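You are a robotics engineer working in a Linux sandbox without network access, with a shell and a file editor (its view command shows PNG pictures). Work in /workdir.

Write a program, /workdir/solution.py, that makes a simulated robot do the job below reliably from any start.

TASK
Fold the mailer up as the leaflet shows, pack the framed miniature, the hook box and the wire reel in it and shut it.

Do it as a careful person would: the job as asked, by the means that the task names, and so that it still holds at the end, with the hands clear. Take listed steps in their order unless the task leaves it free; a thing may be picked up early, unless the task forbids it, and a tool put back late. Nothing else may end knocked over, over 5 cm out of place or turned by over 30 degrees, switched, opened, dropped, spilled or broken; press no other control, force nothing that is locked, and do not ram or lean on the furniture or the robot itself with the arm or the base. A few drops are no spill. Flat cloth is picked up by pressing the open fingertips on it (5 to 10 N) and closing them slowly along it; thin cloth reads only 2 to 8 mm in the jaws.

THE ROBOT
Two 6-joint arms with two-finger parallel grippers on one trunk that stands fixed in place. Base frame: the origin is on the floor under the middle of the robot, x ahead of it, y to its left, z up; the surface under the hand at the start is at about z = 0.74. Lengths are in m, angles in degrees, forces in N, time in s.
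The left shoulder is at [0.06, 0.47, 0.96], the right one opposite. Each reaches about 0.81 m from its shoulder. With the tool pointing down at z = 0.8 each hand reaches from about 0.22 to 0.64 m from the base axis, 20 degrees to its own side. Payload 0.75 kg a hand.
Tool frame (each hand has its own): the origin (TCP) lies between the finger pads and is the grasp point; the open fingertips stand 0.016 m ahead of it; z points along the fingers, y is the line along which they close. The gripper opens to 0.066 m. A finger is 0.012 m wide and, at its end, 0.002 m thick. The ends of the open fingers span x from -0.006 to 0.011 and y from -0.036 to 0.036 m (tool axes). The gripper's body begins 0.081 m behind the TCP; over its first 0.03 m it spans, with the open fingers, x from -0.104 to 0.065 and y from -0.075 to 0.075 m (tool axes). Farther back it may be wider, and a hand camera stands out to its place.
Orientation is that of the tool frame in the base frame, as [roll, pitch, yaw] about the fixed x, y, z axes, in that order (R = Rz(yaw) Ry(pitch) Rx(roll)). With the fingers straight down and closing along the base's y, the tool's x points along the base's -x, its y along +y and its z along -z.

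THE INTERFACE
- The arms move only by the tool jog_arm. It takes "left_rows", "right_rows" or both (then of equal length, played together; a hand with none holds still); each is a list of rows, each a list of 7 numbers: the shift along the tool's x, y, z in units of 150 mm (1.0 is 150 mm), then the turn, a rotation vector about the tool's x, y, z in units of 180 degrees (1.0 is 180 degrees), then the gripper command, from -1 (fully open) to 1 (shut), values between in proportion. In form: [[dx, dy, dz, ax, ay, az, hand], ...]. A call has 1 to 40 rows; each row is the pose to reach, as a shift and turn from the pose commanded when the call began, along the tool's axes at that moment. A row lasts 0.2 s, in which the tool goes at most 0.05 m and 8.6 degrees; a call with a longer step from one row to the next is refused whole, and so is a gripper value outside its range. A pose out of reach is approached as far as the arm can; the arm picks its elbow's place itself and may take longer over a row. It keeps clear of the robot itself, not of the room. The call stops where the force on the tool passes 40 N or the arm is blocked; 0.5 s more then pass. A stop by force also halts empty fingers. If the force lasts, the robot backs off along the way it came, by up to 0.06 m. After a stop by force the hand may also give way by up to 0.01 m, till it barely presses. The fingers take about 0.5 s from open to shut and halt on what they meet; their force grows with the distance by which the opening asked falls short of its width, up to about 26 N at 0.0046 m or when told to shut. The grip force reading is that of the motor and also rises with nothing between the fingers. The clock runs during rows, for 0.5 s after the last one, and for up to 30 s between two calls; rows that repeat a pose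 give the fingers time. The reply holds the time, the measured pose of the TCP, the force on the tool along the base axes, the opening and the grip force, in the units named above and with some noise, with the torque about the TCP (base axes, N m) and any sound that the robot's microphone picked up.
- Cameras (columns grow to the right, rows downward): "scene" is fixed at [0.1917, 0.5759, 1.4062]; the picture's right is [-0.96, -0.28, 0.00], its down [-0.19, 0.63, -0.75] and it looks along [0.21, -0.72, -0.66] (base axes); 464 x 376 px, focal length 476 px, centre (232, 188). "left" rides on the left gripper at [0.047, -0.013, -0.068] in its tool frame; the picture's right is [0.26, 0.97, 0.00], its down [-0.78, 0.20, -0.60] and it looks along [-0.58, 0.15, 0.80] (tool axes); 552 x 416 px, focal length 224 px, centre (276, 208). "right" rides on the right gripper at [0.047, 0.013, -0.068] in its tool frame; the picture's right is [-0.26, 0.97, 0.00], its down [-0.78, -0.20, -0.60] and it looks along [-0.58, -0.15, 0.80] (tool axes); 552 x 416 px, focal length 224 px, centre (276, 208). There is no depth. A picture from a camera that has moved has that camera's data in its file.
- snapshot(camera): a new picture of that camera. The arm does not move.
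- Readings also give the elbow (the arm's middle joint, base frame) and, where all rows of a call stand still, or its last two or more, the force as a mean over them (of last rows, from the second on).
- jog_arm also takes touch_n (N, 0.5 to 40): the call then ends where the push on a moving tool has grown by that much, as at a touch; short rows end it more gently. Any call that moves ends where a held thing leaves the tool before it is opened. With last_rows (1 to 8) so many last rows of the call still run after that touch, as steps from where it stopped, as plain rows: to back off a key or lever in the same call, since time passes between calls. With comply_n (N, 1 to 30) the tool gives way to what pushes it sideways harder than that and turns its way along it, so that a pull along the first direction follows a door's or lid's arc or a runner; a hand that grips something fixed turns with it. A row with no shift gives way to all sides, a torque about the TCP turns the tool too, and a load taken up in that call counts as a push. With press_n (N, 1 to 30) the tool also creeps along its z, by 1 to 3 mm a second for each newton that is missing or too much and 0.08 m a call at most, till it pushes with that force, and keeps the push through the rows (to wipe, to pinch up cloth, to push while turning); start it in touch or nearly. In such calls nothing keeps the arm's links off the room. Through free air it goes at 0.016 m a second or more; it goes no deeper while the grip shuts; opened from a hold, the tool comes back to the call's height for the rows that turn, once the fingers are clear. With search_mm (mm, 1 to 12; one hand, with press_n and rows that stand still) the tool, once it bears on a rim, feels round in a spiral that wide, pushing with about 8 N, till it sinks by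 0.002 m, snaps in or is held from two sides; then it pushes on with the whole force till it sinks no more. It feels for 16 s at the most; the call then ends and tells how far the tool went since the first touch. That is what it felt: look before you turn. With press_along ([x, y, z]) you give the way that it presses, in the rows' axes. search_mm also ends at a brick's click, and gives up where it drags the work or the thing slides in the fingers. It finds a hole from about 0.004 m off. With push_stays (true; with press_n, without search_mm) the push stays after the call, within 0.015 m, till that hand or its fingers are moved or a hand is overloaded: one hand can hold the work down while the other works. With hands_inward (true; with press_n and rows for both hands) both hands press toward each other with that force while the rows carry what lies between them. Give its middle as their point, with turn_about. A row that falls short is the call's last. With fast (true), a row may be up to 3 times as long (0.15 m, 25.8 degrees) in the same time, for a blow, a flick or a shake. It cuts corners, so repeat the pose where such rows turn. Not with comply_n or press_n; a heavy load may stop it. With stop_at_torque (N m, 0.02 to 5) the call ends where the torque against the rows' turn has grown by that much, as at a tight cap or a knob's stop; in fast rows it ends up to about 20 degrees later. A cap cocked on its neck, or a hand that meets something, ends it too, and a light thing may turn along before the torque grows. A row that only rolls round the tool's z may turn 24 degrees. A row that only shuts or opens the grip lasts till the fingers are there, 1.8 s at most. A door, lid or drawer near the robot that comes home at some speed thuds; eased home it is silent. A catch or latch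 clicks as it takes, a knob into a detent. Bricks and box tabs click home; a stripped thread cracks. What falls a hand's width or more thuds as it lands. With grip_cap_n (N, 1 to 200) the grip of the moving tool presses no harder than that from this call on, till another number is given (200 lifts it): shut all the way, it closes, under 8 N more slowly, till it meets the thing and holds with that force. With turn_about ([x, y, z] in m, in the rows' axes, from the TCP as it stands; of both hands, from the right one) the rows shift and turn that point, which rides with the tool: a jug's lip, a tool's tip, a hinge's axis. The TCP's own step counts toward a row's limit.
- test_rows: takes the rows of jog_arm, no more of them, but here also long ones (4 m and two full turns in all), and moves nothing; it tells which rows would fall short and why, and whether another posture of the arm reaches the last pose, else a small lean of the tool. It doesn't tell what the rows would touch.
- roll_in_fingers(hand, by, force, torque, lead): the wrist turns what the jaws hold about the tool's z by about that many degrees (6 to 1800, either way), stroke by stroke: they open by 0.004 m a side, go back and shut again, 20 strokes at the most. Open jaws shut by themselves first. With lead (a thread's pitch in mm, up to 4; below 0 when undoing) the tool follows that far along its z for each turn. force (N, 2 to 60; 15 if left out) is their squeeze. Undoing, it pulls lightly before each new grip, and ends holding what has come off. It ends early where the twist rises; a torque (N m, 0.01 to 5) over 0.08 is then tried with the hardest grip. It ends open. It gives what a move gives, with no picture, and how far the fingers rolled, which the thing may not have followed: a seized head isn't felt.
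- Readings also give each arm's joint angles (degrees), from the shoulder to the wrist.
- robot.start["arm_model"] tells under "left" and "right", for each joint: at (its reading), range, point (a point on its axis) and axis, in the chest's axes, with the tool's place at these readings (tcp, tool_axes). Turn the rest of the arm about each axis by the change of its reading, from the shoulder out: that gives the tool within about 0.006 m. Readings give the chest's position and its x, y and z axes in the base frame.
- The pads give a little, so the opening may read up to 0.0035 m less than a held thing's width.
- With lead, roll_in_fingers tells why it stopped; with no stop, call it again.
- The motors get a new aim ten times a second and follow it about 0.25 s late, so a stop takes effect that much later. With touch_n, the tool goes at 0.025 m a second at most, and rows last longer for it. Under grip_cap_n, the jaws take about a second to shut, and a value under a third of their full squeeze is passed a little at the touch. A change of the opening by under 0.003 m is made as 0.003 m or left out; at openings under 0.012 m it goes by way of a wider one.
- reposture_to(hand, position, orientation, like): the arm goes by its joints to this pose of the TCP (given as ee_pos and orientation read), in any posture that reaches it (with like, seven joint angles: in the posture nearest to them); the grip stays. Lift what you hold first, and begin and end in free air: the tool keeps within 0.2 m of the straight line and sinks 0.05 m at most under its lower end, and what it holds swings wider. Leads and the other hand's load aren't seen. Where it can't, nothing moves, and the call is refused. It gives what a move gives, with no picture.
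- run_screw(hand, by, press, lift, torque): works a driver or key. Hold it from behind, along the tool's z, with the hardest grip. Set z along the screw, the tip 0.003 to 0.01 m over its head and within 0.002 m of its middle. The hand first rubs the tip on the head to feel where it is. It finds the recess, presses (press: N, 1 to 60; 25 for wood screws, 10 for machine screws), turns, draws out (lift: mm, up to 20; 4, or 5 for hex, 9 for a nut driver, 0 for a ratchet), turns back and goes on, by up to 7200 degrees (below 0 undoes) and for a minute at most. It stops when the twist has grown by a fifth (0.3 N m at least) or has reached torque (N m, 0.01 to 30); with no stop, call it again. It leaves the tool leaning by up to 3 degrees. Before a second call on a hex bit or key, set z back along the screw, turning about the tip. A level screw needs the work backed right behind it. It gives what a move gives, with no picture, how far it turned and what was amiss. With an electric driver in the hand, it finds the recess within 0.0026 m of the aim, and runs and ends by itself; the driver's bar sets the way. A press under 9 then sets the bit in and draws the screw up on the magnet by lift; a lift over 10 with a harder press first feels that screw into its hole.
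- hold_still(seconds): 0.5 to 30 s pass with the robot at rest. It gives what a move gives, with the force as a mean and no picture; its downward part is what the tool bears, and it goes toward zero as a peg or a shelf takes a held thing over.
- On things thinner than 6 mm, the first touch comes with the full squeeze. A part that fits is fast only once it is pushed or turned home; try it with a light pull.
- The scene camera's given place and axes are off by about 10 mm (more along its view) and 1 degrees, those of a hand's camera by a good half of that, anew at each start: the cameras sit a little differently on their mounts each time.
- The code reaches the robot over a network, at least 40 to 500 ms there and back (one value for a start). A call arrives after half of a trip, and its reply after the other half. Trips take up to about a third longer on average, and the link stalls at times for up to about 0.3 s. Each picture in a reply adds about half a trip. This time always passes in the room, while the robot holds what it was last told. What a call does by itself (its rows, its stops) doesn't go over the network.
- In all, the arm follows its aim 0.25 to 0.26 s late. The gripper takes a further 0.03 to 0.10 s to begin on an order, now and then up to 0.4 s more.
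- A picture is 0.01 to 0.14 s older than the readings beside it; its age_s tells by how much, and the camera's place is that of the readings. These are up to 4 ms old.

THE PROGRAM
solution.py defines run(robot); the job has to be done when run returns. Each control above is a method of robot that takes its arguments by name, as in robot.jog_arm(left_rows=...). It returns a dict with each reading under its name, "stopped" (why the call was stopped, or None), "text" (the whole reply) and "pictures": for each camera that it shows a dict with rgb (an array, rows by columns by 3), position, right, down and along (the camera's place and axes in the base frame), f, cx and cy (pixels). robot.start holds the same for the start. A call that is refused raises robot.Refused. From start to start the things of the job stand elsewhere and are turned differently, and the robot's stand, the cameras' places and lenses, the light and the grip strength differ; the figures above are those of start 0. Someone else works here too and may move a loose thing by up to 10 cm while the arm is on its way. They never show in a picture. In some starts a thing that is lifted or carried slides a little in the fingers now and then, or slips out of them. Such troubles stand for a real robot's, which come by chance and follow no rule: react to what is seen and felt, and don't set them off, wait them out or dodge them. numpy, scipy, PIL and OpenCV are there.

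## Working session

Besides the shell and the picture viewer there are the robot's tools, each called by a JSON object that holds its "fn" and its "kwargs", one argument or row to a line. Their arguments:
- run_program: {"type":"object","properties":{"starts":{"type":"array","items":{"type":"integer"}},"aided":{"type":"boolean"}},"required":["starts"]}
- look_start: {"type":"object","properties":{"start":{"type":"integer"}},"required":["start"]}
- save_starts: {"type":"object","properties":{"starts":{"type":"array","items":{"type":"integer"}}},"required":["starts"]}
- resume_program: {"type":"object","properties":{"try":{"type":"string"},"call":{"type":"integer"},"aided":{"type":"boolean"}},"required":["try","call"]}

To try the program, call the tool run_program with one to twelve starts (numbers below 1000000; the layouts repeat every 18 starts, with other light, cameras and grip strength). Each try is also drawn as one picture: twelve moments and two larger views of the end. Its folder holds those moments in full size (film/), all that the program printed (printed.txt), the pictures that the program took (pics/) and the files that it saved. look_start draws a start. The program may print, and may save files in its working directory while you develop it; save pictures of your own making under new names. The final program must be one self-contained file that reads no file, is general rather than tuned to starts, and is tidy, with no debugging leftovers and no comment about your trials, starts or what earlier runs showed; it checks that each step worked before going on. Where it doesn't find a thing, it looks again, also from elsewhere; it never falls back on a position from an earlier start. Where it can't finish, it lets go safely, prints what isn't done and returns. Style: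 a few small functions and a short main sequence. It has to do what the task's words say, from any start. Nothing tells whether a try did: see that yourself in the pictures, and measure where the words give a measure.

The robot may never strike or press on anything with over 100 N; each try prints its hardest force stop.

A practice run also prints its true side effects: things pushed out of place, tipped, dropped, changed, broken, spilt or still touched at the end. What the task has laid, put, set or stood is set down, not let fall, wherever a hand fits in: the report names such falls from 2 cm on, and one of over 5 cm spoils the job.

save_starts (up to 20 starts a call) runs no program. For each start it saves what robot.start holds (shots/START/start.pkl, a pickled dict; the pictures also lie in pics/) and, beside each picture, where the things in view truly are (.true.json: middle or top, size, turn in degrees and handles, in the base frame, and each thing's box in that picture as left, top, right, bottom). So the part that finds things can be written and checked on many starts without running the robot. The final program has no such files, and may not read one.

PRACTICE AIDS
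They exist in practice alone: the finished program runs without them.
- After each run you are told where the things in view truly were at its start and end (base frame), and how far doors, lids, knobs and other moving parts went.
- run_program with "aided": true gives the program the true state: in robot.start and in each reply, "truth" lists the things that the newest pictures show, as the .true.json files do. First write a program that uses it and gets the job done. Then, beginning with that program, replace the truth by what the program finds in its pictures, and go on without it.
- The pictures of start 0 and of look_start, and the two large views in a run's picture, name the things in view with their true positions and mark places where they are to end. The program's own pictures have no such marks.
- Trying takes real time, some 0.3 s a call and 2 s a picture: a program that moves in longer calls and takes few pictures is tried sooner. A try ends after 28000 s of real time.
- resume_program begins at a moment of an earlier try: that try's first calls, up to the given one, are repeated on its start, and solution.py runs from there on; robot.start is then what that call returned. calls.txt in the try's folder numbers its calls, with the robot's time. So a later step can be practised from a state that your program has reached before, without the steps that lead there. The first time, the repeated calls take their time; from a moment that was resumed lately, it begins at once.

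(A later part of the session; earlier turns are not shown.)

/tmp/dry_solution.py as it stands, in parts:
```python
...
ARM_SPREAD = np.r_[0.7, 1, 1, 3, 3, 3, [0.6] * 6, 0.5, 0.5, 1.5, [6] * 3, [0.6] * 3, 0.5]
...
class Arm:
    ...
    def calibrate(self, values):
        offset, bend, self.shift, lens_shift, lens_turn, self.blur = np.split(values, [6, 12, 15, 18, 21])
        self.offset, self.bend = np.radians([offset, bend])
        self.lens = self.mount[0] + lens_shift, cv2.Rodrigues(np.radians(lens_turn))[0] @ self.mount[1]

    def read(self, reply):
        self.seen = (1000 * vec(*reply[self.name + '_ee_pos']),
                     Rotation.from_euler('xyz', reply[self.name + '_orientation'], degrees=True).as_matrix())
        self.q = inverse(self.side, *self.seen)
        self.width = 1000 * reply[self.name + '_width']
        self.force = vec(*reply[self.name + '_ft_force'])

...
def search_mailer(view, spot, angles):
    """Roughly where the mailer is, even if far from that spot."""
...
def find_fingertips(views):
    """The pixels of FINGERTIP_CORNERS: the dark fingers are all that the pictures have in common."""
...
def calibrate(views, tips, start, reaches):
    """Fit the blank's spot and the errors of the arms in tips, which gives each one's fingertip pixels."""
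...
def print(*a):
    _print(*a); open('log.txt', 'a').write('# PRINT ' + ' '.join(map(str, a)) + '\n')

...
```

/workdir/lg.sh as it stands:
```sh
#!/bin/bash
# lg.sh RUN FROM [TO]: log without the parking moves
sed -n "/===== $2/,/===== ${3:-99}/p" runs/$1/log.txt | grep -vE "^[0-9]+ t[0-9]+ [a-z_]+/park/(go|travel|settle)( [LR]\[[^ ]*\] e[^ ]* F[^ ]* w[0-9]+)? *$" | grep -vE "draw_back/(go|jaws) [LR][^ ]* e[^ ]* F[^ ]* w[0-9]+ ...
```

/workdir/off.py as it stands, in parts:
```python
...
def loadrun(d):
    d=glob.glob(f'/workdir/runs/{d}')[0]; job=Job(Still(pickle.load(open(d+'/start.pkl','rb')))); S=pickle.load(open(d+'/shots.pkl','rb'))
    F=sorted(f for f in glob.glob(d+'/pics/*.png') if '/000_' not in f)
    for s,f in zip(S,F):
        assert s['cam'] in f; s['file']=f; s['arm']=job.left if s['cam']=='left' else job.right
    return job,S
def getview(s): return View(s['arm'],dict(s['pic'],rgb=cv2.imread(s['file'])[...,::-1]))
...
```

```bash
cd /workdir && ./lg.sh 058_start0 8 | head -60; cat th.py; cat lk.py
```

```text
# ===== 8 fold the lid wings and the tuck flap
586 look/snap 
# look err [-0.1 -0.4  0.3] 
588 press_wall_top/go L[-1,102,74] e[-1,2,-2] F[-3,3,3] w0 
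589 press_wall_top/go L[0,99,67] e[0,-1,1] F[1,1,18] w0 
591 look/snap 
# look err [ 0.6 -0.   0.1] 
593 pinch/go R[53,-66,200] e[-1,-2,-2] F[-4,-3,1] w37 
594 pinch/jaws R[54,-66,200] e[0,-1,-3] F[-2,-2,1] w10 
595 pinch/jaws R[54,-66,200] e[0,-1,-2] F[-6,-4,1] w2 
596 crease_tuck/go R[21,-66,164] e[0,-2,0] F[-3,-3,5] w2 lid=3 tuck=96 M[5,-1,1,1,0] F[6,34,-179,11,0] H[34,-37,-89,11,0] W[-7,-41,105,11,0]
597 crease_tuck/wait L[-1,100,67] e[0,-1,1] F[1,0,18] w0 R[22,-66,164] e[0,-1,0] F[-3,-4,4] w2 
598 crease_tuck/go R[26,-66,185] e[1,-1,-1] F[-1,-2,0] w2 lid=2 tuck=58
600 draw_back/jaws R[27,-66,185] e[1,-1,-1] F[0,-1,-3] w34 tuck=55
605 look/snap 
# look err [ 0.3  0.3 -0. ] 
607 look/snap 
# look err [ 0.2  0.5 -0. ] 
609 fold_wing/go R[73,-124,98] e[-1,-1,-2] F[-4,-3,2] w0 
610 over_bend/go R[50,-64,99] e[7,-6,-1] F[0,-5,4] w0 Rw=6 back=91 lid=17 M[-14,-3,-9,1,0] F[-6,33,172,11,0] H[9,-43,-99,11,0] W[-32,-41,95,11,0]
611 over_bend/wait L[-3,99,67] e[-1,-1,1] F[0,1,19] w0 R[50,-63,99] e[8,-5,-1] F[0,-4,4] w0 
612 over_bend/go R[19,-104,97] e[-1,1,-3] F[-4,-1,2] w0 lid=6 M[-25,-2,-15,1,0] F[-14,31,166,11,0] H[-6,-45,-104,11,0] W[-47,-38,90,11,0]
616 park/travel R[-55,-199,174] e[0,1,-1] F[5,2,0] w66 tuck=53
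618 look/snap 
# look err [-0.4 -0.3  0.6] 
620 fold_wing/go R[75,-124,99] e[0,-1,-1] F[-3,-3,1] w0 
621 over_bend/go R[48,-62,100] e[6,-5,0] F[0,-5,3] w0 lid=19 M[-12,-1,-8,1,0] F[-5,34,172,11,0] H[12,-42,-98,11,0] W[-29,-39,96,11,0]
622 over_bend/wait L[-1,102,67] e[-3,-3,1] F[-1,1,18] w0 R[48,-61,100] e[6,-3,0] F[1,-5,3] w0 
623 over_bend/go R[20,-105,99] e[0,-1,-1] F[1,3,-4] w0 M[-21,0,-13,1,0] F[-11,33,168,11,0] H[0,-44,-102,11,0] W[-41,-38,92,11,0]
625 draw_back/go R[16,-157,144] e[0,1,-1] F[3,4,-2] w0 lid=7
629 look/snap 
# look err [ 0.3 -0.7  0.2] 
631 fold_wing/go R[75,-125,97] e[0,-3,-3] F[-1,-4,1] w0 
632 over_bend/go R[24,-104,99] e[-18,-46,-1] F[3,-3,3] w0 Q[58,11,140,176,19,-98] !right hand out of reach, approached as far as the arm can: row 12 (row 12: joint 4 at i
633 go/settle Rw=6 M[-24,2,-14,1,0] F[-12,35,167,11,0] H[-2,-43,-104,11,0] W[-42,-36,91,11,0]
# PRINT the right arm does not reach
634 draw_back/go R[23,-103,99] e[-1,1,0] F[0,3,-2] w0 Q[58,11,140,177,19,-98] 
635 draw_back/go R[20,-157,143] e[1,0,-1] F[0,4,-2] w0 Q[58,-6,149,177,11,-99] 
636 park/go R[20,-157,143] e[1,0,-1] F[0,3,-2] w0 Q[58,-6,149,178,11,-99] 
637 park/travel R[-123,-155,192] e[-68,45,17] F[0,-2,-3] w66 !right hand out of reach, approached as far as the arm can: row 10 (row 10: joint 6 at its end (1 is at the s
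638 travel/settle 
# PRINT 8 TROUBLE the right arm does not reach
647 look/snap 
# look err [ 0.1 -1.5  0.8] Rw 22/6 
649 press_wall_top/go L[-1,99,74] e[-1,-1,-2] F[-5,1,2] w0 
650 press_wall_top/go L[0,98,67] e[0,-2,1] F[2,-1,16] w0 
652 look/snap 
# look err [ 1.  -0.8 -0.1] Rw 22/6 
653 fold_wing/travel R[87,-153,208] e[12,39,38] F[-3,4,-1] w0 
654 fold_wing/travel R[75,-193,169] e[0,0,-1] F[-1,1,-1] w0 Q[62,-21,156,-154,4,-103] 
655 fold_wing/go R[75,-175,123] e[0,-53,23] F[1,-3,2] w0 Q[62,-6,157,-175,20,-80] !right hand out of reach, approached as far as the arm can: row 3 (row 3: joint 4 at its
656 go/settle 
# PRINT the right arm does not reach
657 draw_back/go R[75,-175,123] e[0,0,0] F[-1,1,0] w0 Q[62,-6,157,-176,20,-80] 
658 draw_back/go R[83,-229,167] e[0,0,0] F[-1,2,0] w0 Q[63,-30,163,-126,3,-130] 
659 park/go R[84,-229,167] e[0,0,-1] F[-2,2,1] w0 Q[63,-31,163,-122,3,-134] 
663 look/snap 
# look err [ 1.4 -1.   0.1] 
664 fold_wing/travel R[58,-132,222] e[-17,61,53] F[-3,3,0] w0 
665 fold_wing/travel R[75,-193,170] e[1,0,0] F[-1,4,0] w0 Q[62,-22,157,-154,4,-102] 
"""th.py RUN name n1 n2..: redo spot_thing offline"""
exec(open('/workdir/lk.py').read().split("if __name__")[0])
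if __name__=='__main__':
    job,S=load(sys.argv[1]); ims=[]
    for s in S:
        if str(s['n']) in sys.argv[2:]:
            v=getview(s); job.spot=s['belief'][0]; name=min(THINGS,key=lambda n:np.linalg.norm(s['spots'][n][:2]-v.eye[:2]) if n in s['spots'] else 1e9)
            t=s['spots'][name]; true=believed(job,t[:3])+(0,0,90*(name=='hook box')); sp=spot_thing(v,name); print(s['n'],name,sp,true)
            sl=thing_slabs(name,true if sp is None else sp); ims.append(label(overlay(v,sl,None,1.25),s['n']))
    sheet(ims,2)
"""lk.py RUN n1 n2 ..: redo the looks at these call numbers offline and draw them"""
exec(open('/workdir/off.py').read())
def load(run):
    job,S=loadrun(run); import os
    d=glob.glob(f'/workdir/runs/{run}')[0]; f=sorted(glob.glob(d+'/stage*.pkl'))[0]; st=pickle.loads(pickle.load(open(f,'rb'))[2])
    for h in 'left','right': getattr(job,h).__dict__.update(st[h]|dict(job=job))
    job.frames=st.get('frames'); job.table=st['table']; return job,S
def believed(job,spot):
    (A,a),(B,b)=placed(job.frames[0]),placed(job.frames[1]); return vec(*(B@A.T@(placed(spot)[1]-a)+b)[:2],spot[2]+job.frames[1][2]-job.frames[0][2])
def tiny(n): return n if ' ' not in n else n[0].upper()+{'outer wall':'o','wall top':'t','inner wall':'i','front ear':'fe','back ear':'be','wing':'w'}[n.split(' ',1)[1]]
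if __name__=='__main__':
    job,S=load(sys.argv[1]); ims=[]
    for s in S:
        if str(s['n']) in sys.argv[2:]:
            v=getview(s); spot,ang,sup=fit_mailer(v,s['belief'][0],s['belief'][1],s['expected'])
            print(s['n'],spot-believed(job,s['spots']['mailer']),sup,*[f"{tiny(n)} {ang[n]:.0f}/{s['angles'].get(n,0):.0f}" for n in PANELS if abs(ang[n]-s['angles'].get(n,0))>3 or n in s['expected']])
            sl=mailer_slabs(spot,ang); ims.append(label(overlay(v,sl,v.find_edges(sl,3),1.25),s['n']))
    sheet(ims,2)
```

```bash
cd /workdir && ls runs | tail -30 | tr '\n' ' '; for r in $(grep -l fold_wing runs/05[0-7]*/log.txt); do echo $r; grep -E 'fold_wing|over_bend|hold_side|press_wall' $r | sed -n '/fold_wing/,$p' | cut -c1-200 | head -22; done; grep -E 'fold_wing|press_wall' -A3 runs/058_start15/log.txt | grep -E 'over_bend|look err' | cut -c1-200 | head -20; ls runs/056_start6
```

```text
052_start14 052_start15 052_start5 052_start6 053_start0 053_start15 053_start6 054_start0 054_start12 054_start15 054_start6 055_start0 055_start12 055_start15 055_start6 056_start6 057_start0 057_start12 057_start14 057_start15 057_start5 057_start7 058_start0 058_start14 058_start15 058_start16 058_start17 058_start2 058_start4 058_start9 runs/055_start0/log.txt
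637 t1194 bend/fold_wing/travel R[74,-193,167] e[-1,0,-3] F[-7,0,0] w0 
638 t1196 bend/fold_wing/go R[75,-123,97] e[0,0,-3] F[-5,-2,1] w0 
639 t1201 fold_wing/over_bend/go R[33,-60,93] e[-5,-1,-7] F[-4,-2,2] w0 Rw=156 tuck=75
640 t1208 fold_wing/over_bend/wait L[-18,100,36] e[0,3,-5] F[-1,0,12] w9 R[33,-60,93] e[-5,0,-7] F[-2,0,1] w0 
641 t1210 fold_wing/over_bend/go R[19,-104,97] e[-1,1,-2] F[-5,-1,2] w0 Rw=92
642 t1211 fold_wing/draw_back/go R[19,-104,97] e[0,1,-2] F[-4,-1,1] w0 
643 t1213 fold_wing/draw_back/go R[16,-158,143] e[-1,-1,-2] F[6,1,-3] w0 back=90
644 t1214 fold_wing/park/go R[15,-159,143] e[-1,-1,-1] F[4,0,-3] w0 
645 t1216 fold_wing/park/travel R[-54,-201,174] e[1,-1,-1] F[5,1,-1] w66 
655 t1229 hold_side_wall/pinch/travel R[-47,-99,103] e[0,1,-2] F[-2,-4,1] w44 
656 t1232 hold_side_wall/pinch/go R[-18,-98,41] e[1,1,0] F[-4,-3,4] w44 back=88 lid=-0 tuck=75
657 t1232 hold_side_wall/pinch/jaws R[-17,-98,41] e[2,1,0] F[-3,-3,4] w17 Rfe=85
658 t1234 hold_side_wall/pinch/jaws R[-16,-98,41] e[3,2,0] F[-3,-2,1] w2 Rfe=90 M[5,0,-1,2,1] F[8,34,0,12,1] H[-18,-36,-92,13,1] W[24,-40,97,12,1]
671 t1251 hold_side_wall/pinch/travel L[-48,101,103] e[0,2,-1] F[0,4,1] w44 
672 t1253 hold_side_wall/pinch/go L[-20,102,39] e[-2,2,-2] F[-2,1,3] w44 lid=-1 tuck=80 M[4,-1,1,4,3] F[6,33,2,13,3] H[-18,-38,-90,15,3] W[24,-41,99,13,3]
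673 t1254 hold_side_wall/pinch/jaws L[-20,101,39] e[-1,1,-2] F[0,2,4] w17 
674 t1255 hold_side_wall/pinch/jaws L[-19,101,39] e[0,1,-2] F[0,3,2] w9 
675 t1256 hold_side_wall/pinch/go L[-20,102,36] e[-1,2,-5] F[-2,-1,8] w9 tuck=84 M[5,-1,0,2,1] F[7,34,1,12,1] H[-19,-37,-91,13,1] W[24,-40,98,12,1]
683 t1268 hold_side_wall/pinch/travel R[-47,-99,102] e[0,1,-2] F[-3,-4,2] w44 
684 t1271 hold_side_wall/pinch/go R[-17,-99,41] e[2,0,1] F[-3,-3,4] w44 lid=-1 tuck=78 M[3,-2,0,6,5] F[5,31,2,15,5] H[-19,-40,-90,18,5] W[24,-42,98,14,5]
685 t1272 hold_side_wall/pinch/jaws R[-16,-98,41] e[3,1,0] F[-3,-2,3] w17 
686 t1272 hold_side_wall/pinch/jaws R[-15,-99,40] e[4,1,-1] F[-3,-2,2] w2 M[5,-1,0,6,4] F[9,33,0,15,4] H[-17,-38,-91,17,4]
runs/055_start6/log.txt
546 t1136 bend/fold_wing/travel R[74,-193,168] e[-1,-1,-2] F[-6,-2,1] w0 lid=-5
547 t1138 bend/fold_wing/go R[75,-124,97] e[0,-2,-3] F[-4,-2,1] w0 
548 t1143 fold_wing/over_bend/go R[35,-61,96] e[-2,-1,-4] F[-5,-4,3] w0 Rw=152 H[-22,-40,-89,11,0] W[24,-38,-99,11,0]
549 t1150 fold_wing/over_bend/wait L[-30,99,39] e[0,2,-2] F[1,-2,14] w8 R[36,-60,96] e[-1,0,-4] F[-3,-3,2] w0 M[0,1,2,1,0] F[8,37,1,11,0]
550 t1153 fold_wing/over_bend/go R[20,-106,97] e[0,-2,-3] F[-4,-3,2] w0 Rw=90
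551 t1154 fold_wing/draw_back/go R[20,-106,97] e[0,-2,-3] F[-4,-2,1] w0 
552 t1156 fold_wing/draw_back/go R[15,-159,142] e[-1,-2,-3] F[3,2,-2] w0 
553 t1157 fold_wing/park/go R[15,-160,142] e[-1,-2,-3] F[3,3,-3] w0 
554 t1159 fold_wing/park/travel R[-54,-201,173] e[1,-1,-2] F[5,2,-1] w66 
564 t1175 hold_side_wall/pinch/travel R[-47,-100,103] e[0,-1,-2] F[-2,-5,0] w43 
565 t1177 hold_side_wall/pinch/go R[-19,-102,39] e[0,-2,-2] F[-3,-4,2] w43 M[3,2,3,1,0] F[12,37,3,11,0] H[-17,-40,-87,11,0] W[28,-36,-97,11,0]
566 t1178 hold_side_wall/pinch/jaws R[-18,-101,38] e[1,-1,-3] F[-3,-4,2] w16 
567 t1179 hold_side_wall/pinch/jaws R[-18,-101,38] e[1,-1,-2] F[-4,-4,1] w9 F[10,35,4,11,0]
568 t1181 hold_side_wall/pinch/go R[-19,-100,38] e[0,0,-3] F[3,3,10] w9 
571 t1186 bend/fold_wing/travel L[73,193,168] e[-1,0,-2] F[-5,0,0] w0 
572 t1188 bend/fold_wing/go L[74,124,97] e[-1,1,-3] F[-5,3,1] w0 
573 t1193 fold_wing/over_bend/go L[36,61,95] e[-2,1,-5] F[-4,5,4] w0 Lw=141 M[2,-1,-2,1,0] F[11,33,-1,11,0] H[-22,-41,-92,11,0] W[24,-41,-102,11,0]
574 t1200 fold_wing/over_bend/wait L[36,60,95] e[-2,0,-5] F[-2,3,2] w0 R[-28,-101,38] e[-1,-2,-3] F[1,2,12] w8 
575 t1202 fold_wing/over_bend/go L[19,106,98] e[-1,2,-2] F[-4,3,0] w0 Lw=83
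576 t1203 fold_wing/draw_back/go L[19,106,98] e[-1,2,-2] F[-4,3,1] w0 
577 t1206 fold_wing/draw_back/go L[16,158,143] e[0,1,-1] F[4,-2,-3] w0 
578 t1207 fold_wing/park/go L[16,159,143] e[0,1,-2] F[4,-3,-2] w0 
# look err [ 1.5 -0.8  0.8] 
647 t1283 fold_wing/over_bend/go R[50,-63,101] e[8,-5,1] F[-1,-4,4] w0 Rw=6 lid=16 back=91 M[-13,1,-9,1,0] F[-4,35,-8,11,0] H[13,-38,-100,11,0] W[-30,-35,-66,11,0]
648 t1289 fold_wing/over_bend/wait L[-3,99,68] e[-2,-1,2] F[-1,1,18] w0 R[50,-62,101] e[8,-4,1] F[-1,-4,3] w0 
649 t1292 fold_wing/over_bend/go R[21,-105,99] e[1,-1,-1] F[-5,-1,2] w0 lid=6 M[-23,1,-14,1,0] F[-11,34,-13,11,0] H[0,-41,-105,11,0] W[-43,-33,-71,11,0]
# look err [ 9.9 -2.8  2.4] Rw 94/6 lid 11/6 WRONG
# look err [ 0.4 -0.8  0.3] Rw 94/6 
667 t1324 fold_wing/over_bend/go L[52,70,102] e[9,12,2] F[-1,5,3] w0 Rt=84 Ri=96 Rw=2 lid=16 Lw=11 M[-9,0,7,1,0] F[-9,36,8,11,0] H[27,-31,-83,11,0] W[-16,-39,-50,11,0]
668 t1330 fold_wing/over_bend/wait L[50,68,102] e[8,10,2] F[-1,3,2] w0 R[11,-100,68] e[-1,0,2] F[0,-1,18] w0 Lw=8 F[-10,35,8,11,0]
669 t1333 fold_wing/over_bend/go L[19,104,100] e[-1,0,0] F[-5,1,1] w0 Lw=6 M[-18,-1,13,1,0] F[-21,33,13,11,0] H[20,-29,-78,11,0] W[-22,-42,-44,11,0]
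# look err [ 0.4 -0.3  0.5] Rw 94/3 lid -23/6 Lw 94/6 
# look err [2.1 0.2 0.2] Lw 94/6 lid -23/3 Rw 94/3 tuck 56/43 
# look err [ 2.9 -0.3  0.6] Lw 94/-28 lid 43/29 back 81/90 Rw 94/-1 
# look err [ 1.2  0.2 -0.2] Lw 94/-29 lid 48/30 back 79/90 tuck 74/68 Rw 94/-1 
calls.txt
film
film.png
log.txt
pics
printed.txt
shots.pkl
solution.py
stage9.pkl
stage99.pkl
start.pkl
```

```bash
cd /workdir && cat off.py; ./lg.sh 058_start4 3 5 | grep -E 'snap|look err|PRINT' | head -40
```

```text
"""offline helpers"""
import glob,json,pickle,sys,time
for f in ('p1','p2','p3','p4'): exec(compile(open(f'/workdir/src/{f}.py').read(),f,'exec'))
np.set_printoptions(precision=1,suppress=True,linewidth=170)
class Still:
    Refused=KeyError
    def __init__(s,start): s.start=start
    def reposture_to(s,**k): raise KeyError
def shot(n):
    st=pickle.load(open(f'/workdir/shots/{n}/start.pkl','rb')); T={}
    for f in glob.glob(f'/workdir/shots/{n}/pics/*.true.json'):
        for t in json.load(open(f))['things']: T[t['name']]=t
    return Job(Still(st)),T
def tspot(t,add=0): return vec(t['centre'][0]*1000,t['centre'][1]*1000,t['yaw']+add)
def overlay(view,slabs,pairs=None,sc=1):
    im=cv2.resize(view.rgb.astype('u1')[...,::-1],None,fx=sc,fy=sc,interpolation=cv2.INTER_CUBIC)
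    for p,_,h in slabs:
        for u in view.project(p[view.depth(p)>15]): cv2.circle(im,tuple(np.int32((u+.5)*sc).tolist()),0 if sc<2 else 1,(255,0,0),-1)
    if pairs is not None:
        for u in pairs[2]: cv2.circle(im,tuple(np.int32((u+.5)*sc).tolist()),1,(0,0,255),-1)
    return im
def sheet(ims,cols,fn='v/a.png',sc=1):
    ims=[cv2.resize(i,None,fx=sc,fy=sc,interpolation=cv2.INTER_AREA) for i in ims]; ims+=[ims[0]*0]*(-len(ims)%cols)
    cv2.imwrite(fn,np.vstack([np.hstack(ims[i:i+cols]) for i in range(0,len(ims),cols)]))
def label(im,t): cv2.putText(im,str(t),(4,22),0,0.7,(255,0,255),2); return im
def loadrun(d):
    d=glob.glob(f'/workdir/runs/{d}')[0]; job=Job(Still(pickle.load(open(d+'/start.pkl','rb')))); S=pickle.load(open(d+'/shots.pkl','rb'))
    F=sorted(f for f in glob.glob(d+'/pics/*.png') if '/000_' not in f)
    for s,f in zip(S,F):
        assert s['cam'] in f; s['file']=f; s['arm']=job.left if s['cam']=='left' else job.right
    return job,S
def getview(s): return View(s['arm'],dict(s['pic'],rgb=cv2.imread(s['file'])[...,::-1]))
def offcal(job,S):
    tips={}; own=[]; ALL=[]
    for arm in job.arms:
        V=[getview(s) for s in S if s['arm'] is arm and 'overview' not in s['who']][:14]; ALL+=V
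        tips[arm]=find_fingertips(V)
        own.append(calibrate(V,{arm:tips[arm]},np.r_[search_mailer(V[5],S[0]['belief'][0],{})[1],0*ARM_SPREAD],(30,30,20,12,8,5,3))[0])
    x,k=calibrate(ALL,tips,np.r_[(own[0][:3]+own[1][:3])/2,own[0][3:],own[1][3:]],(8,5,3,3)); job.spot=x[:3]
    return ALL
410 look/snap 
# look err [ 0.1 -0.2 -0.8] 
415 look/snap 
# look err [-0.1 -1.2 -0.5] 
429 look/snap 
# look err [ 0.  -1.3 -0.3] 
443 look/snap 
446 look/snap 
# look err [ 0.3 -0.7 -0.6] 
448 look/snap 
# look err [ 0.7 -1.9 -0.6] 
470 look/snap 
473 look/snap 
476 look/snap 
# PRINT 3 TROUBLE the mailer is not in sight
498 look/snap 
# look err [-1.6  3.3 -0.4] front 75/32 WRONG
500 look/snap 
# look err [-1.8  3.2 -0.4] front 76/32 WRONG
505 look/snap 
508 look/snap 
511 look/snap 
# PRINT 3 TROUBLE the mailer is not in sight
520 look/snap 
# look err [-5.7  0.   1.3] WRONG
525 look/snap 
# look err [ 0.8 -1.2 -0.3] front 76/32 
539 look/snap 
# look err [ 0.5 -1.6 -0.6] front 76/32 
543 look/snap 
# look err [-0.5 -0.  -0.9] 
548 look/snap 
# look err [-0.2 -1.5 -0.5] front 76/32 
561 look/snap 
# look err [-1.1 -1.3 -0.5] front 76/32 
565 look/snap 
# look err [-0.2 -1.4 -0.8] Ri 16/1 Rt -8/1 
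570 look/snap 
# look err [-0.6  0.8 -1.2] front 76/32 Rt -10/1 Ri 14/1 
583 look/snap 
```

```bash
cd /workdir && python3 lk.py 058_start4 410 470 498 505
```

```text
410 [ 0.1 -0.2 -0.8] 197
470 [ 9.  -5.2  0.9] 37 front 67/32
498 [-1.6  3.3 -0.4] 62 front 75/32
505 [-24.7  -2.8  -1.3] 25 front 76/32
```

View /workdir/v/a.png

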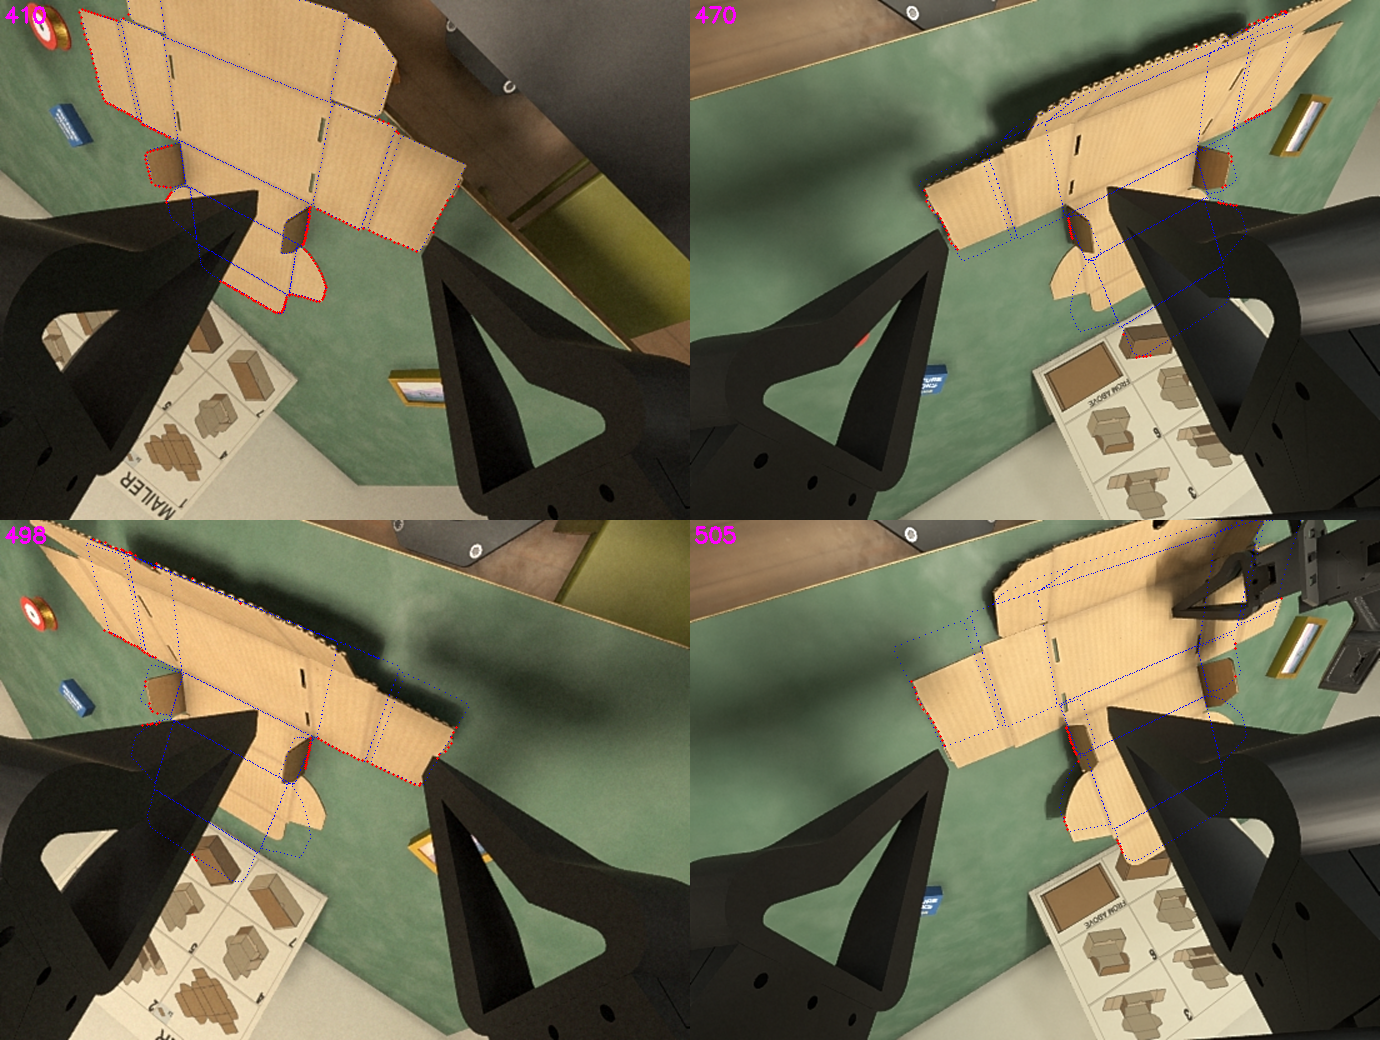

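```bash
cd /workdir && ./lg.sh 058_start4 3 4 | cut -c1-150 | head -60; for n in 0 2 9 14 15 16 17; do ./lg.sh 058_start$n 3 4 | grep -oE 'back=[0-9]+|front=[0-9]+|M\[[^]]*,[1-9][0-9]*\]' | tr '\n' ' '; echo; done
```

```text
# ===== 3 start the front and back walls
410 look/snap 
# look err [ 0.1 -0.2 -0.8] 
412 press/go L[2,49,10] e[2,4,-5] F[1,5,2] w0 
413 press/go L[4,45,3] e[4,0,0] F[0,-2,18] w0 
415 look/snap 
# look err [-0.1 -1.2 -0.5] 
417 pinch/go R[85,-100,17] e[-3,0,-4] F[-2,-1,2] w37 
418 pinch/jaws R[84,-99,17] e[-4,1,-5] F[-7,-1,2] w10 
419 pinch/jaws R[83,-99,16] e[-4,1,-5] F[-6,-3,2] w2 Rbe=90
420 steer_back_wall/go R[48,-102,35] e[-4,-2,-6] F[4,0,-3] w2 Rbe=88 back=57 M[3,3,-2,1,0]
421 bend_back_wall/wait L[2,45,3] e[1,0,0] F[0,-2,19] w0 R[48,-102,35] e[-5,-2,-6] F[2,0,0] w2 
422 steer_back_wall/go R[65,-102,30] e[-4,-2,-7] F[-5,-1,-4] w2 back=29
424 draw_back/jaws R[69,-101,33] e[-1,-1,-4] F[-3,-1,0] w34 back=27
429 look/snap 
# look err [ 0.  -1.3 -0.3] 
433 pinch/go R[71,-100,34] e[0,0,-1] F[1,0,1] w37 
434 pinch/jaws R[71,-99,32] e[0,1,-2] F[0,0,0] w10 
435 pinch/jaws R[70,-99,32] e[-1,1,-2] F[-3,-1,4] w2 Rbe=90
436 slide_to/go R[75,-33,33] e[-1,0,-2] F[-7,-4,1] w2 M[45,87,-17,2,0]
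443 look/snap 
446 look/snap 
# look err [ 0.3 -0.7 -0.6] 
448 look/snap 
# look err [ 0.7 -1.9 -0.6] 
450 pinch/go R[71,-100,33] e[0,0,-2] F[0,0,2] w37 
451 pinch/jaws R[69,-101,29] e[-2,-1,-5] F[2,1,1] w10 
452 pinch/jaws R[69,-101,29] e[-2,-1,-5] F[-2,-2,0] w2 M[4,4,1,2,0]
454 press/go L[-96,26,14] e[-1,1,-1] F[0,0,2] w0 
455 press/go L[-96,27,3] e[-1,2,0] F[1,-1,19] w0 
456 steer_back_wall/go R[-21,-102,127] e[0,-2,-2] F[3,5,-6] w2 front=62 back=20 M[-26,4,0,50,63]
457 start_front_wall/wait L[-96,27,3] e[-1,2,0] F[0,0,20] w0 R[-22,-102,127] e[-1,-2,-2] F[3,4,-5] w2 
458 steer_back_wall/go R[34,-102,92] e[-2,-2,-2] F[-4,-6,0] w2 front=32 back=25 M[-5,4,0,31,32]
463 steer_back_wall/go R[71,-101,34] e[0,-1,0] F[-7,-5,2] w2 M[7,5,0,4,1]
465 draw_back/jaws R[71,-101,34] e[0,-1,-1] F[-4,-3,0] w34 M[14,5,0,25,26]
470 look/snap 
473 look/snap 
476 look/snap 
# PRINT 3 TROUBLE the mailer is not in sight
488 pinch/go R[71,-101,32] e[0,-1,-3] F[2,-1,2] w37 
489 pinch/jaws R[69,-100,30] e[-2,0,-5] F[2,1,1] w10 
490 pinch/jaws R[69,-100,30] e[-2,0,-5] F[2,1,4] w2 
491 slide_to/go R[70,-94,34] e[0,0,0] F[-6,-5,1] w2 M[15,12,0,28,25]
493 draw_back/jaws R[71,-99,34] e[0,2,-1] F[2,0,0] w34 M[15,6,0,25,26]
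498 look/snap 
# look err [-1.6  3.3 -0.4] front 75/32 WRONG
500 look/snap 
# look err [-1.8  3.2 -0.4] front 76/32 WRONG
502 press/go L[-23,46,16] e[-1,1,1] F[-2,4,3] w0 M[1,2,1,9,8]
503 press/go L[-22,45,4] e[0,0,1] F[2,-3,19] w0 M[1,1,1,1,0]
505 look/snap 
508 look/snap 
511 look/snap 
# PRINT 3 TROUBLE the mailer is not in sight
520 look/snap 
# look err [-5.7  0.   1.3] WRONG
522 press/go L[-22,43,15] e[0,-2,0] F[-1,2,3] w0 
523 press/go L[-22,43,4] e[0,-2,1] F[3,-5,16] w0 
525 look/snap 
# look err [ 0.8 -1.2 -0.3] front 76/32 
back=60 back=34 back=28 back=22 front=61 M[-26,-1,0,49,61] back=28 front=30 M[-5,-1,0,29,31] M[4,-2,0,3,1] back=92 back=52 back=47 back=46 front=30 
back=61 back=35 back=29 M[29,-18,-6,3,1] back=23 front=60 M[-24,-5,-1,51,62] back=28 front=31 M[-4,-5,-1,30,32] M[-2,-5,-1,31,32] M[8,-4,-1,3,1] back=92 back=52 back=47 back=47 front=32 
back=58 back=31 back=27 M[55,43,0,4,1] back=22 front=60 M[-24,4,0,49,60] back=26 front=31 M[-5,3,0,30,31] M[-3,3,0,30,31] M[7,4,0,3,1] back=92 back=52 back=47 back=47 front=30 
back=58 back=31 back=27 M[52,-38,48,3,1] front=58 back=24 M[-25,4,0,48,59] front=27 back=30 M[-6,4,0,27,28] back=28 M[0,6,0,3,1] back=90 back=49 back=46 front=27 back=46 
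back=60 back=33 back=28 front=62 back=22 M[-24,0,-1,50,62] front=31 back=28 M[-3,0,-1,30,31] M[5,1,-1,3,1] back=92 back=52 back=47 front=31 back=47 
back=61 back=34 back=29 back=22 front=61 M[-31,2,0,50,62] back=28 front=31 M[-10,2,0,30,31] M[-1,3,0,3,1] back=90 back=50 back=46 back=45 front=31 
back=60 back=33 back=28 back=22 front=61 M[-34,1,0,50,62] back=27 front=31 M[-13,1,0,30,32] back=28 back=91 back=51 back=46 back=46 front=31 
```

```bash
cd /workdir && cat > v/sv.py <<'E'
exec(open('/workdir/off.py').read())
import os
for run in sys.argv[1:]:
    job,S=loadrun(run); S=[s for s in S if 'survey' in s['who'] or 'overview' in s['who']]
    C=[s for s in S if 'overview' not in s['who']]; true=S[0]['spots']['mailer'][:3]
    for k in range(0,len(C),14):
        arm=C[k]['arm']; arm.calibrate(0*ARM_SPREAD); V=[getview(s) for s in C[k:k+14]]; tips={arm:find_fingertips(V)}
        spot=search_mailer(V[len(V)//3],C[k]['belief'][0],{})[1]
        x,sup=calibrate(V,tips,np.r_[spot,0*ARM_SPREAD],(30,30,20,12,8,5,3))
        print(run,arm.name,'belief',C[k]['belief'][0]-true,'search',spot-true,'fit',x[:3]-true,sup/14,x[3:9])
E
python3 v/sv.py 058_start4 058_start0 058_start17; grep -c . runs/058_start4/log.txt; grep -E 'PRINT|stopped|REFUSED|reach' runs/058_start4/log.txt | head
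```

```text
058_start4 left belief [ 0. 29.  7.] search [-8. 17.  4.] fit [-2.3 -4.5  0. ] 155.14285714285714 [-0.1 -0.  -0.1 -1.2 -0.3  4. ]
058_start4 right belief [-2.3 -4.5  0. ] search [-42.3  15.5   9. ] fit [-12.8 -17.6   7.3] 27.071428571428573 [ 0.1  0.2 -1.6 -4.7  0.7  0. ]
058_start4 left belief [-6.3 -4.5  1.5] search [-22.3  -0.5   0. ] fit [-4.  -5.1 -0.1] 155.71428571428572 [-0.3 -0.  -0.3 -1.2 -0.3  3.9]
058_start4 right belief [-3.6 -4.9 -0.1] search [-31.6  19.1   5.9] fit [-1.1 -8.6 -0.9] 149.92857142857142 [ 0.1  0.3 -0.1 -3.8  2.4  1. ]
058_start4 left belief [-11.6  -4.9   2.9] search [-35.6   7.1  11.9] fit [-3.9 -4.3 -0. ] 156.71428571428572 [-0.2 -0.4  0.2 -1.2 -0.3  4. ]
058_start4 right belief [-4.  -4.4 -0. ] search [-28.   19.6   6. ] fit [-0.3 -8.  -0.8] 147.92857142857142 [ 0.   0.6 -0.3 -3.8  2.4  0.9]
058_start0 left belief [ 10. -20.   4.] search [ -2. -24.   7.] fit [-1.9  1.4 -0.3] 173.57142857142858 [ 0.1  1.1 -1.1  1.   2.2  3.7]
058_start0 right belief [-1.9  1.4 -0.3] search [-5.9  5.4  7.2] fit [-10.3  10.3   0.9] 177.71428571428572 [ 0.1 -0.9  0.2  3.7  1.2  0.6]
058_start17 left belief [-7. -5. -1.] search [-7.  7. -1.] fit [-3.9 -4.2 -1.5] 162.28571428571428 [ 0.2  0.5  0.1 -1.3 -0.5 -2.9]
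058_start17 right belief [-3.9 -4.2 -1.5] search [ -3.9 -12.2   0. ] fit [ 4.8  1.  -0.3] 147.64285714285714 [-0.1 -0.3 -0.3  0.3 -0.5 -1.2]
531
# PRINT 0 TROUBLE the flat blank is not seen well enough
# PRINT 0 TROUBLE the flat blank is not seen well enough
# ===== 1 bring the blank within reach
# PRINT 3 TROUBLE the mailer is not in sight
# PRINT 3 TROUBLE the mailer is not in sight
# PRINT 5 TROUBLE no card between the fingers
# PRINT 5 TROUBLE no card between the fingers
# PRINT 5 TROUBLE no card between the fingers
```

```bash
cd /workdir && ./lg.sh 058_start2 6 7 | cut -c1-160 | head -100
```

```text
# ===== 6 roll the side walls over
378 look/snap 
# look err [-0.3 -0.8 -0.1] 
380 pinch/go R[57,-100,37] e[0,0,-1] F[1,0,2] w37 M[5,-3,0,5,4]
381 pinch/jaws R[56,-100,35] e[-1,0,-4] F[2,1,0] w10 
382 pinch/jaws R[55,-101,35] e[-2,-1,-3] F[-1,-2,1] w2 
383 steer_back_wall/go R[31,-101,30] e[1,-1,0] F[3,3,0] w2 back=83 M[5,-3,-1,3,1]
385 look/snap 
# look err [ 0.7 -0.5  0.1] 
387 raise_side_wall/go L[-1,215,20] e[1,0,0] F[-2,1,3] w66 
388 raise_side_wall/go L[-2,49,85] e[1,0,1] F[-3,5,3] w66 Lo=79 Lt=17 Li=68 M[4,-4,-1,2,1]
389 raise_side_wall/wait R[30,-102,30] e[-1,-3,0] F[1,1,-1] w2 
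390 raise_side_wall/go L[-1,147,141] e[1,0,1] F[0,-1,-2] w66 Lt=7 Li=38
392 look/snap 
# look err [ 0.8 -2.1 -1. ] 
394 crease_wall_top/go L[-3,176,54] e[-1,1,-1] F[1,1,2] w0 Lo=45 Li=40
395 crease_wall_top/go L[-1,94,67] e[1,-5,0] F[5,2,16] w0 Lo=92 Lbe=110 Lt=74 Lfe=108 Li=34 M[1,-5,2,3,1]
396 crease_wall_top/wait L[-2,94,66] e[0,-5,0] F[5,1,17] w0 R[32,-99,30] e[-2,-3,0] F[0,-1,-1] w2 Lbe=107 Lt=78 Li=30
397 crease_wall_top/go L[-1,185,130] e[1,0,0] F[-1,-1,-4] w0 Lt=44 Li=35
398 snap/wait M[-1,-4,3,3,1]
399 look/snap 
# look err [-1.7  5.2 -0.5] WRONG
401 roll_wall/go L[-6,205,55] e[-1,1,-2] F[1,0,2] w66 Rbe=91 Lo=52 Lfe=90
402 roll_wall/go L[-3,85,22] e[-1,-3,2] F[-2,3,3] w33 Lo=89 Lbe=89 Lt=78 Li=78
403 roll_wall/go L[-3,89,21] e[-1,-2,0] F[3,-5,-2] w33 M[6,-5,-1,3,2]
404 roll_wall/jaws L[-2,92,21] e[0,1,0] F[1,-2,-2] w26 Rbe=90 back=82 Li=87
405 roll_wall/go L[-3,93,24] e[-1,-2,0] F[2,-6,-3] w26 Lt=76
406 roll_wall/jaws L[-2,95,23] e[0,0,-1] F[2,-3,-3] w16 Li=96 M[8,-4,-2,3,2]
407 roll_wall/go L[-4,97,26] e[-2,-2,-2] F[2,-5,-4] w16 Li=97 M[7,-3,-2,5,2]
408 roll_wall/jaws L[-3,99,26] e[-1,0,-2] F[3,-5,0] w8 Lt=69 Li=111
409 roll_wall/go L[-3,99,22] e[-1,0,2] F[-1,0,18] w8 M[6,-3,-2,3,1]
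410 roll_wall/wait L[-3,99,22] e[-1,0,2] F[-3,1,19] w8 R[33,-101,32] e[-4,2,2] F[1,1,-2] w2 
411 roll_wall/go L[-1,99,24] e[1,-1,3] F[-1,1,-1] w8 
412 roll_wall/jaws L[0,98,25] e[2,-2,4] F[0,0,-2] w14 Lt=64 M[8,-4,-2,4,1]
413 roll_wall/go L[-1,99,28] e[1,-1,0] F[0,-1,-4] w12 
414 roll_wall/jaws L[-1,98,28] e[1,-2,0] F[1,-3,0] w8 Li=114
415 roll_wall/go L[-3,100,20] e[-1,0,0] F[0,-2,21] w9 Lt=66 M[6,-3,-2,3,1]
416 roll_wall/wait L[-3,100,19] e[-1,0,-1] F[2,-4,20] w8 R[33,-101,32] e[-4,2,2] F[-1,1,-1] w2 Li=112
417 roll_wall/go L[-2,98,23] e[0,-2,4] F[-2,2,0] w8 M[8,-5,-2,4,0]
418 roll_wall/jaws L[0,97,23] e[2,-3,4] F[-1,2,-2] w13 Lt=65
419 roll_wall/go L[-1,98,28] e[1,-1,0] F[2,-3,-3] w13 M[8,-3,-2,6,1]
420 roll_wall/jaws L[-2,98,28] e[0,-1,1] F[0,0,0] w8 Li=114
421 roll_wall/go L[-5,100,17] e[-3,0,-3] F[3,-4,20] w9 Lt=67 M[6,-2,-2,3,1]
422 roll_wall/wait L[-5,100,16] e[-3,0,-4] F[2,-6,19] w8 R[32,-100,32] e[-5,3,2] F[0,2,-1] w2 Li=112
423 roll_wall/go L[-1,98,20] e[1,-2,5] F[-2,2,0] w8 M[9,-5,-2,5,0]
424 roll_wall/jaws L[1,97,21] e[3,-3,5] F[0,2,-2] w13 Lt=65
425 roll_wall/go L[-1,99,27] e[1,0,-1] F[1,0,-4] w13 Rbe=88 M[9,-2,-3,6,1]
426 roll_wall/jaws L[-2,99,27] e[0,0,-1] F[1,-1,1] w9 Li=114
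427 roll_wall/go L[-6,102,20] e[-4,2,-7] F[-1,-2,5] w8 M[5,-1,-2,3,1]
428 roll_wall/jaws L[-6,102,20] e[-4,2,-7] F[0,-1,6] w8 
429 roll_wall/go L[-6,102,20] e[-4,2,-7] F[0,-4,9] w8 
436 look/snap 
# look err [ 0.9 -0.6 -0.7] Li 99/114 Lt 80/66 
438 raise_side_wall/go R[-3,-216,18] e[-1,-1,-1] F[-2,-2,2] w66 
439 raise_side_wall/go R[-2,-50,84] e[1,-1,0] F[-2,-5,2] w66 Ri=73 Rt=15 Ro=77 Lt=67 M[6,-2,1,1,0]
440 raise_side_wall/wait L[-11,100,20] e[-4,4,-8] F[0,-2,9] w8 
441 raise_side_wall/go R[-2,-148,141] e[0,-1,1] F[0,-1,-2] w66 Ri=41 Rt=5
443 look/snap 
# look err [-0.6 -0.4 -0.2] Li 99/113 Lt 80/67 
445 crease_wall_top/go R[-2,-176,55] e[0,-1,0] F[1,1,2] w0 Ri=43 Ro=43
446 crease_wall_top/go R[-1,-93,67] e[1,6,1] F[7,0,16] w0 Ri=41 Rt=72 Ro=92 Rbe=101 Rfe=106
447 crease_wall_top/wait L[-9,99,20] e[-4,4,-8] F[0,-2,8] w8 R[-1,-93,67] e[1,6,0] F[7,1,15] w0 Ri=38 Rt=79 Rbe=99 Rfe=102
448 crease_wall_top/go R[-3,-184,131] e[-1,1,1] F[0,1,-2] w0 Rt=45
450 look/snap Ro=52
# look err [ 0.4 -3.8  0.1] Li 99/113 Lt 80/67 WRONG
452 roll_wall/go R[-5,-204,57] e[0,-1,0] F[1,0,2] w66 
453 roll_wall/go R[-2,-86,21] e[0,2,1] F[-1,-4,3] w33 Ri=78 Rt=77 Ro=89 Rbe=89 Rfe=89
454 roll_wall/go R[-3,-88,22] e[-1,3,1] F[3,6,-3] w34 Ri=80
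455 roll_wall/jaws R[-3,-89,22] e[-1,2,1] F[1,5,-2] w26 Ri=85
456 roll_wall/go R[-4,-91,25] e[-2,4,1] F[1,7,-3] w26 Ri=87 Rt=75
457 roll_wall/jaws R[-4,-93,25] e[-2,2,1] F[2,4,-3] w16 Ri=96
458 roll_wall/go R[-5,-94,29] e[-3,5,1] F[3,7,-4] w15 Li=113 M[4,0,0,3,1]
459 roll_wall/jaws R[-4,-96,28] e[-2,2,0] F[1,7,0] w8 Ri=111 Rt=69
460 roll_wall/go R[-4,-96,23] e[-2,3,3] F[0,1,19] w9 M[4,0,0,1,0]
461 roll_wall/wait L[-10,103,19] e[-5,4,-8] F[0,-2,7] w8 R[-4,-97,21] e[-2,3,1] F[-1,2,17] w8 
462 roll_wall/go R[-4,-97,22] e[-2,3,1] F[-1,2,0] w8 
463 roll_wall/jaws R[-2,-96,24] e[0,4,2] F[0,3,-3] w13 Ri=109
464 roll_wall/go R[-3,-95,29] e[-1,4,1] F[1,2,-3] w13 Rt=67
465 roll_wall/jaws R[-3,-96,30] e[-1,3,2] F[0,1,0] w9 Ri=112 Lt=68
466 roll_wall/go R[-8,-98,12] e[-6,2,-8] F[3,7,11] w9 Ri=110 Rt=70
467 roll_wall/wait L[-11,101,19] e[-5,3,-8] F[1,-2,6] w8 R[-8,-98,12] e[-6,2,-8] F[4,8,9] w9 
468 roll_wall/go R[-5,-97,13] e[-3,3,1] F[-2,-2,-2] w9 
469 roll_wall/jaws R[-4,-96,14] e[-2,3,3] F[-2,0,-1] w13 Rt=68
470 roll_wall/go R[-4,-97,27] e[-2,3,-1] F[-1,0,-4] w13 M[5,0,1,3,1]
471 roll_wall/jaws R[-4,-97,28] e[-2,3,0] F[1,3,0] w8 Ri=112
472 roll_wall/go R[-4,-97,22] e[-2,3,2] F[2,4,24] w9 Ri=111 M[5,0,1,1,0]
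473 roll_wall/wait L[-11,102,19] e[-5,3,-8] F[0,-2,7] w8 R[-4,-97,21] e[-2,2,1] F[3,4,22] w8 Ri=109 Rt=71
474 roll_wall/go R[-4,-97,23] e[-2,3,2] F[-1,1,-1] w8 Li=111
475 roll_wall/jaws R[-1,-98,24] e[1,2,3] F[0,2,-2] w14 
476 roll_wall/go R[-2,-98,28] e[0,1,0] F[0,1,-3] w14 Rt=69
477 roll_wall/jaws R[-3,-97,29] e[-1,2,1] F[1,-1,-1] w9 Ri=111
478 roll_wall/go R[-4,-97,27] e[-2,2,-2] F[0,5,7] w9 
479 roll_wall/jaws R[-4,-98,27] e[-2,2,-2] F[2,5,7] w9 M[3,0,0,1,0]
480 roll_wall/go R[-5,-98,27] e[-3,2,-2] F[3,6,9] w8 
481 draw_back/go L[-9,101,23] e[-3,2,-5] F[-2,1,0] w8 Ri=109 Rt=71 M[5,-1,0,3,1]
482 draw_back/jaws L[-6,97,28] e[0,-2,0] F[0,-1,-4] w34 Lt=62 Li=97
483 draw_back/go L[-35,100,90] e[-1,1,-2] F[2,-4,-3] w34 Lo=52 Lbe=87 Lt=45 Li=68
486 draw_back/go R[-2,-100,29] e[0,0,0] F[0,1,1] w8 M[6,-3,0,3,1]
487 draw_back/jaws R[-2,-98,31] e[0,2,2] F[0,1,-2] w34 Ri=92 Rt=58 back=78 M[5,-11,1,1,0]
488 draw_back/go R[-30,-101,93] e[0,-1,0] F[2,4,-2] w34 Ri=64 Rt=42 Ro=61 Rbe=80 back=53 M[-15,0,-3,3,1]
```

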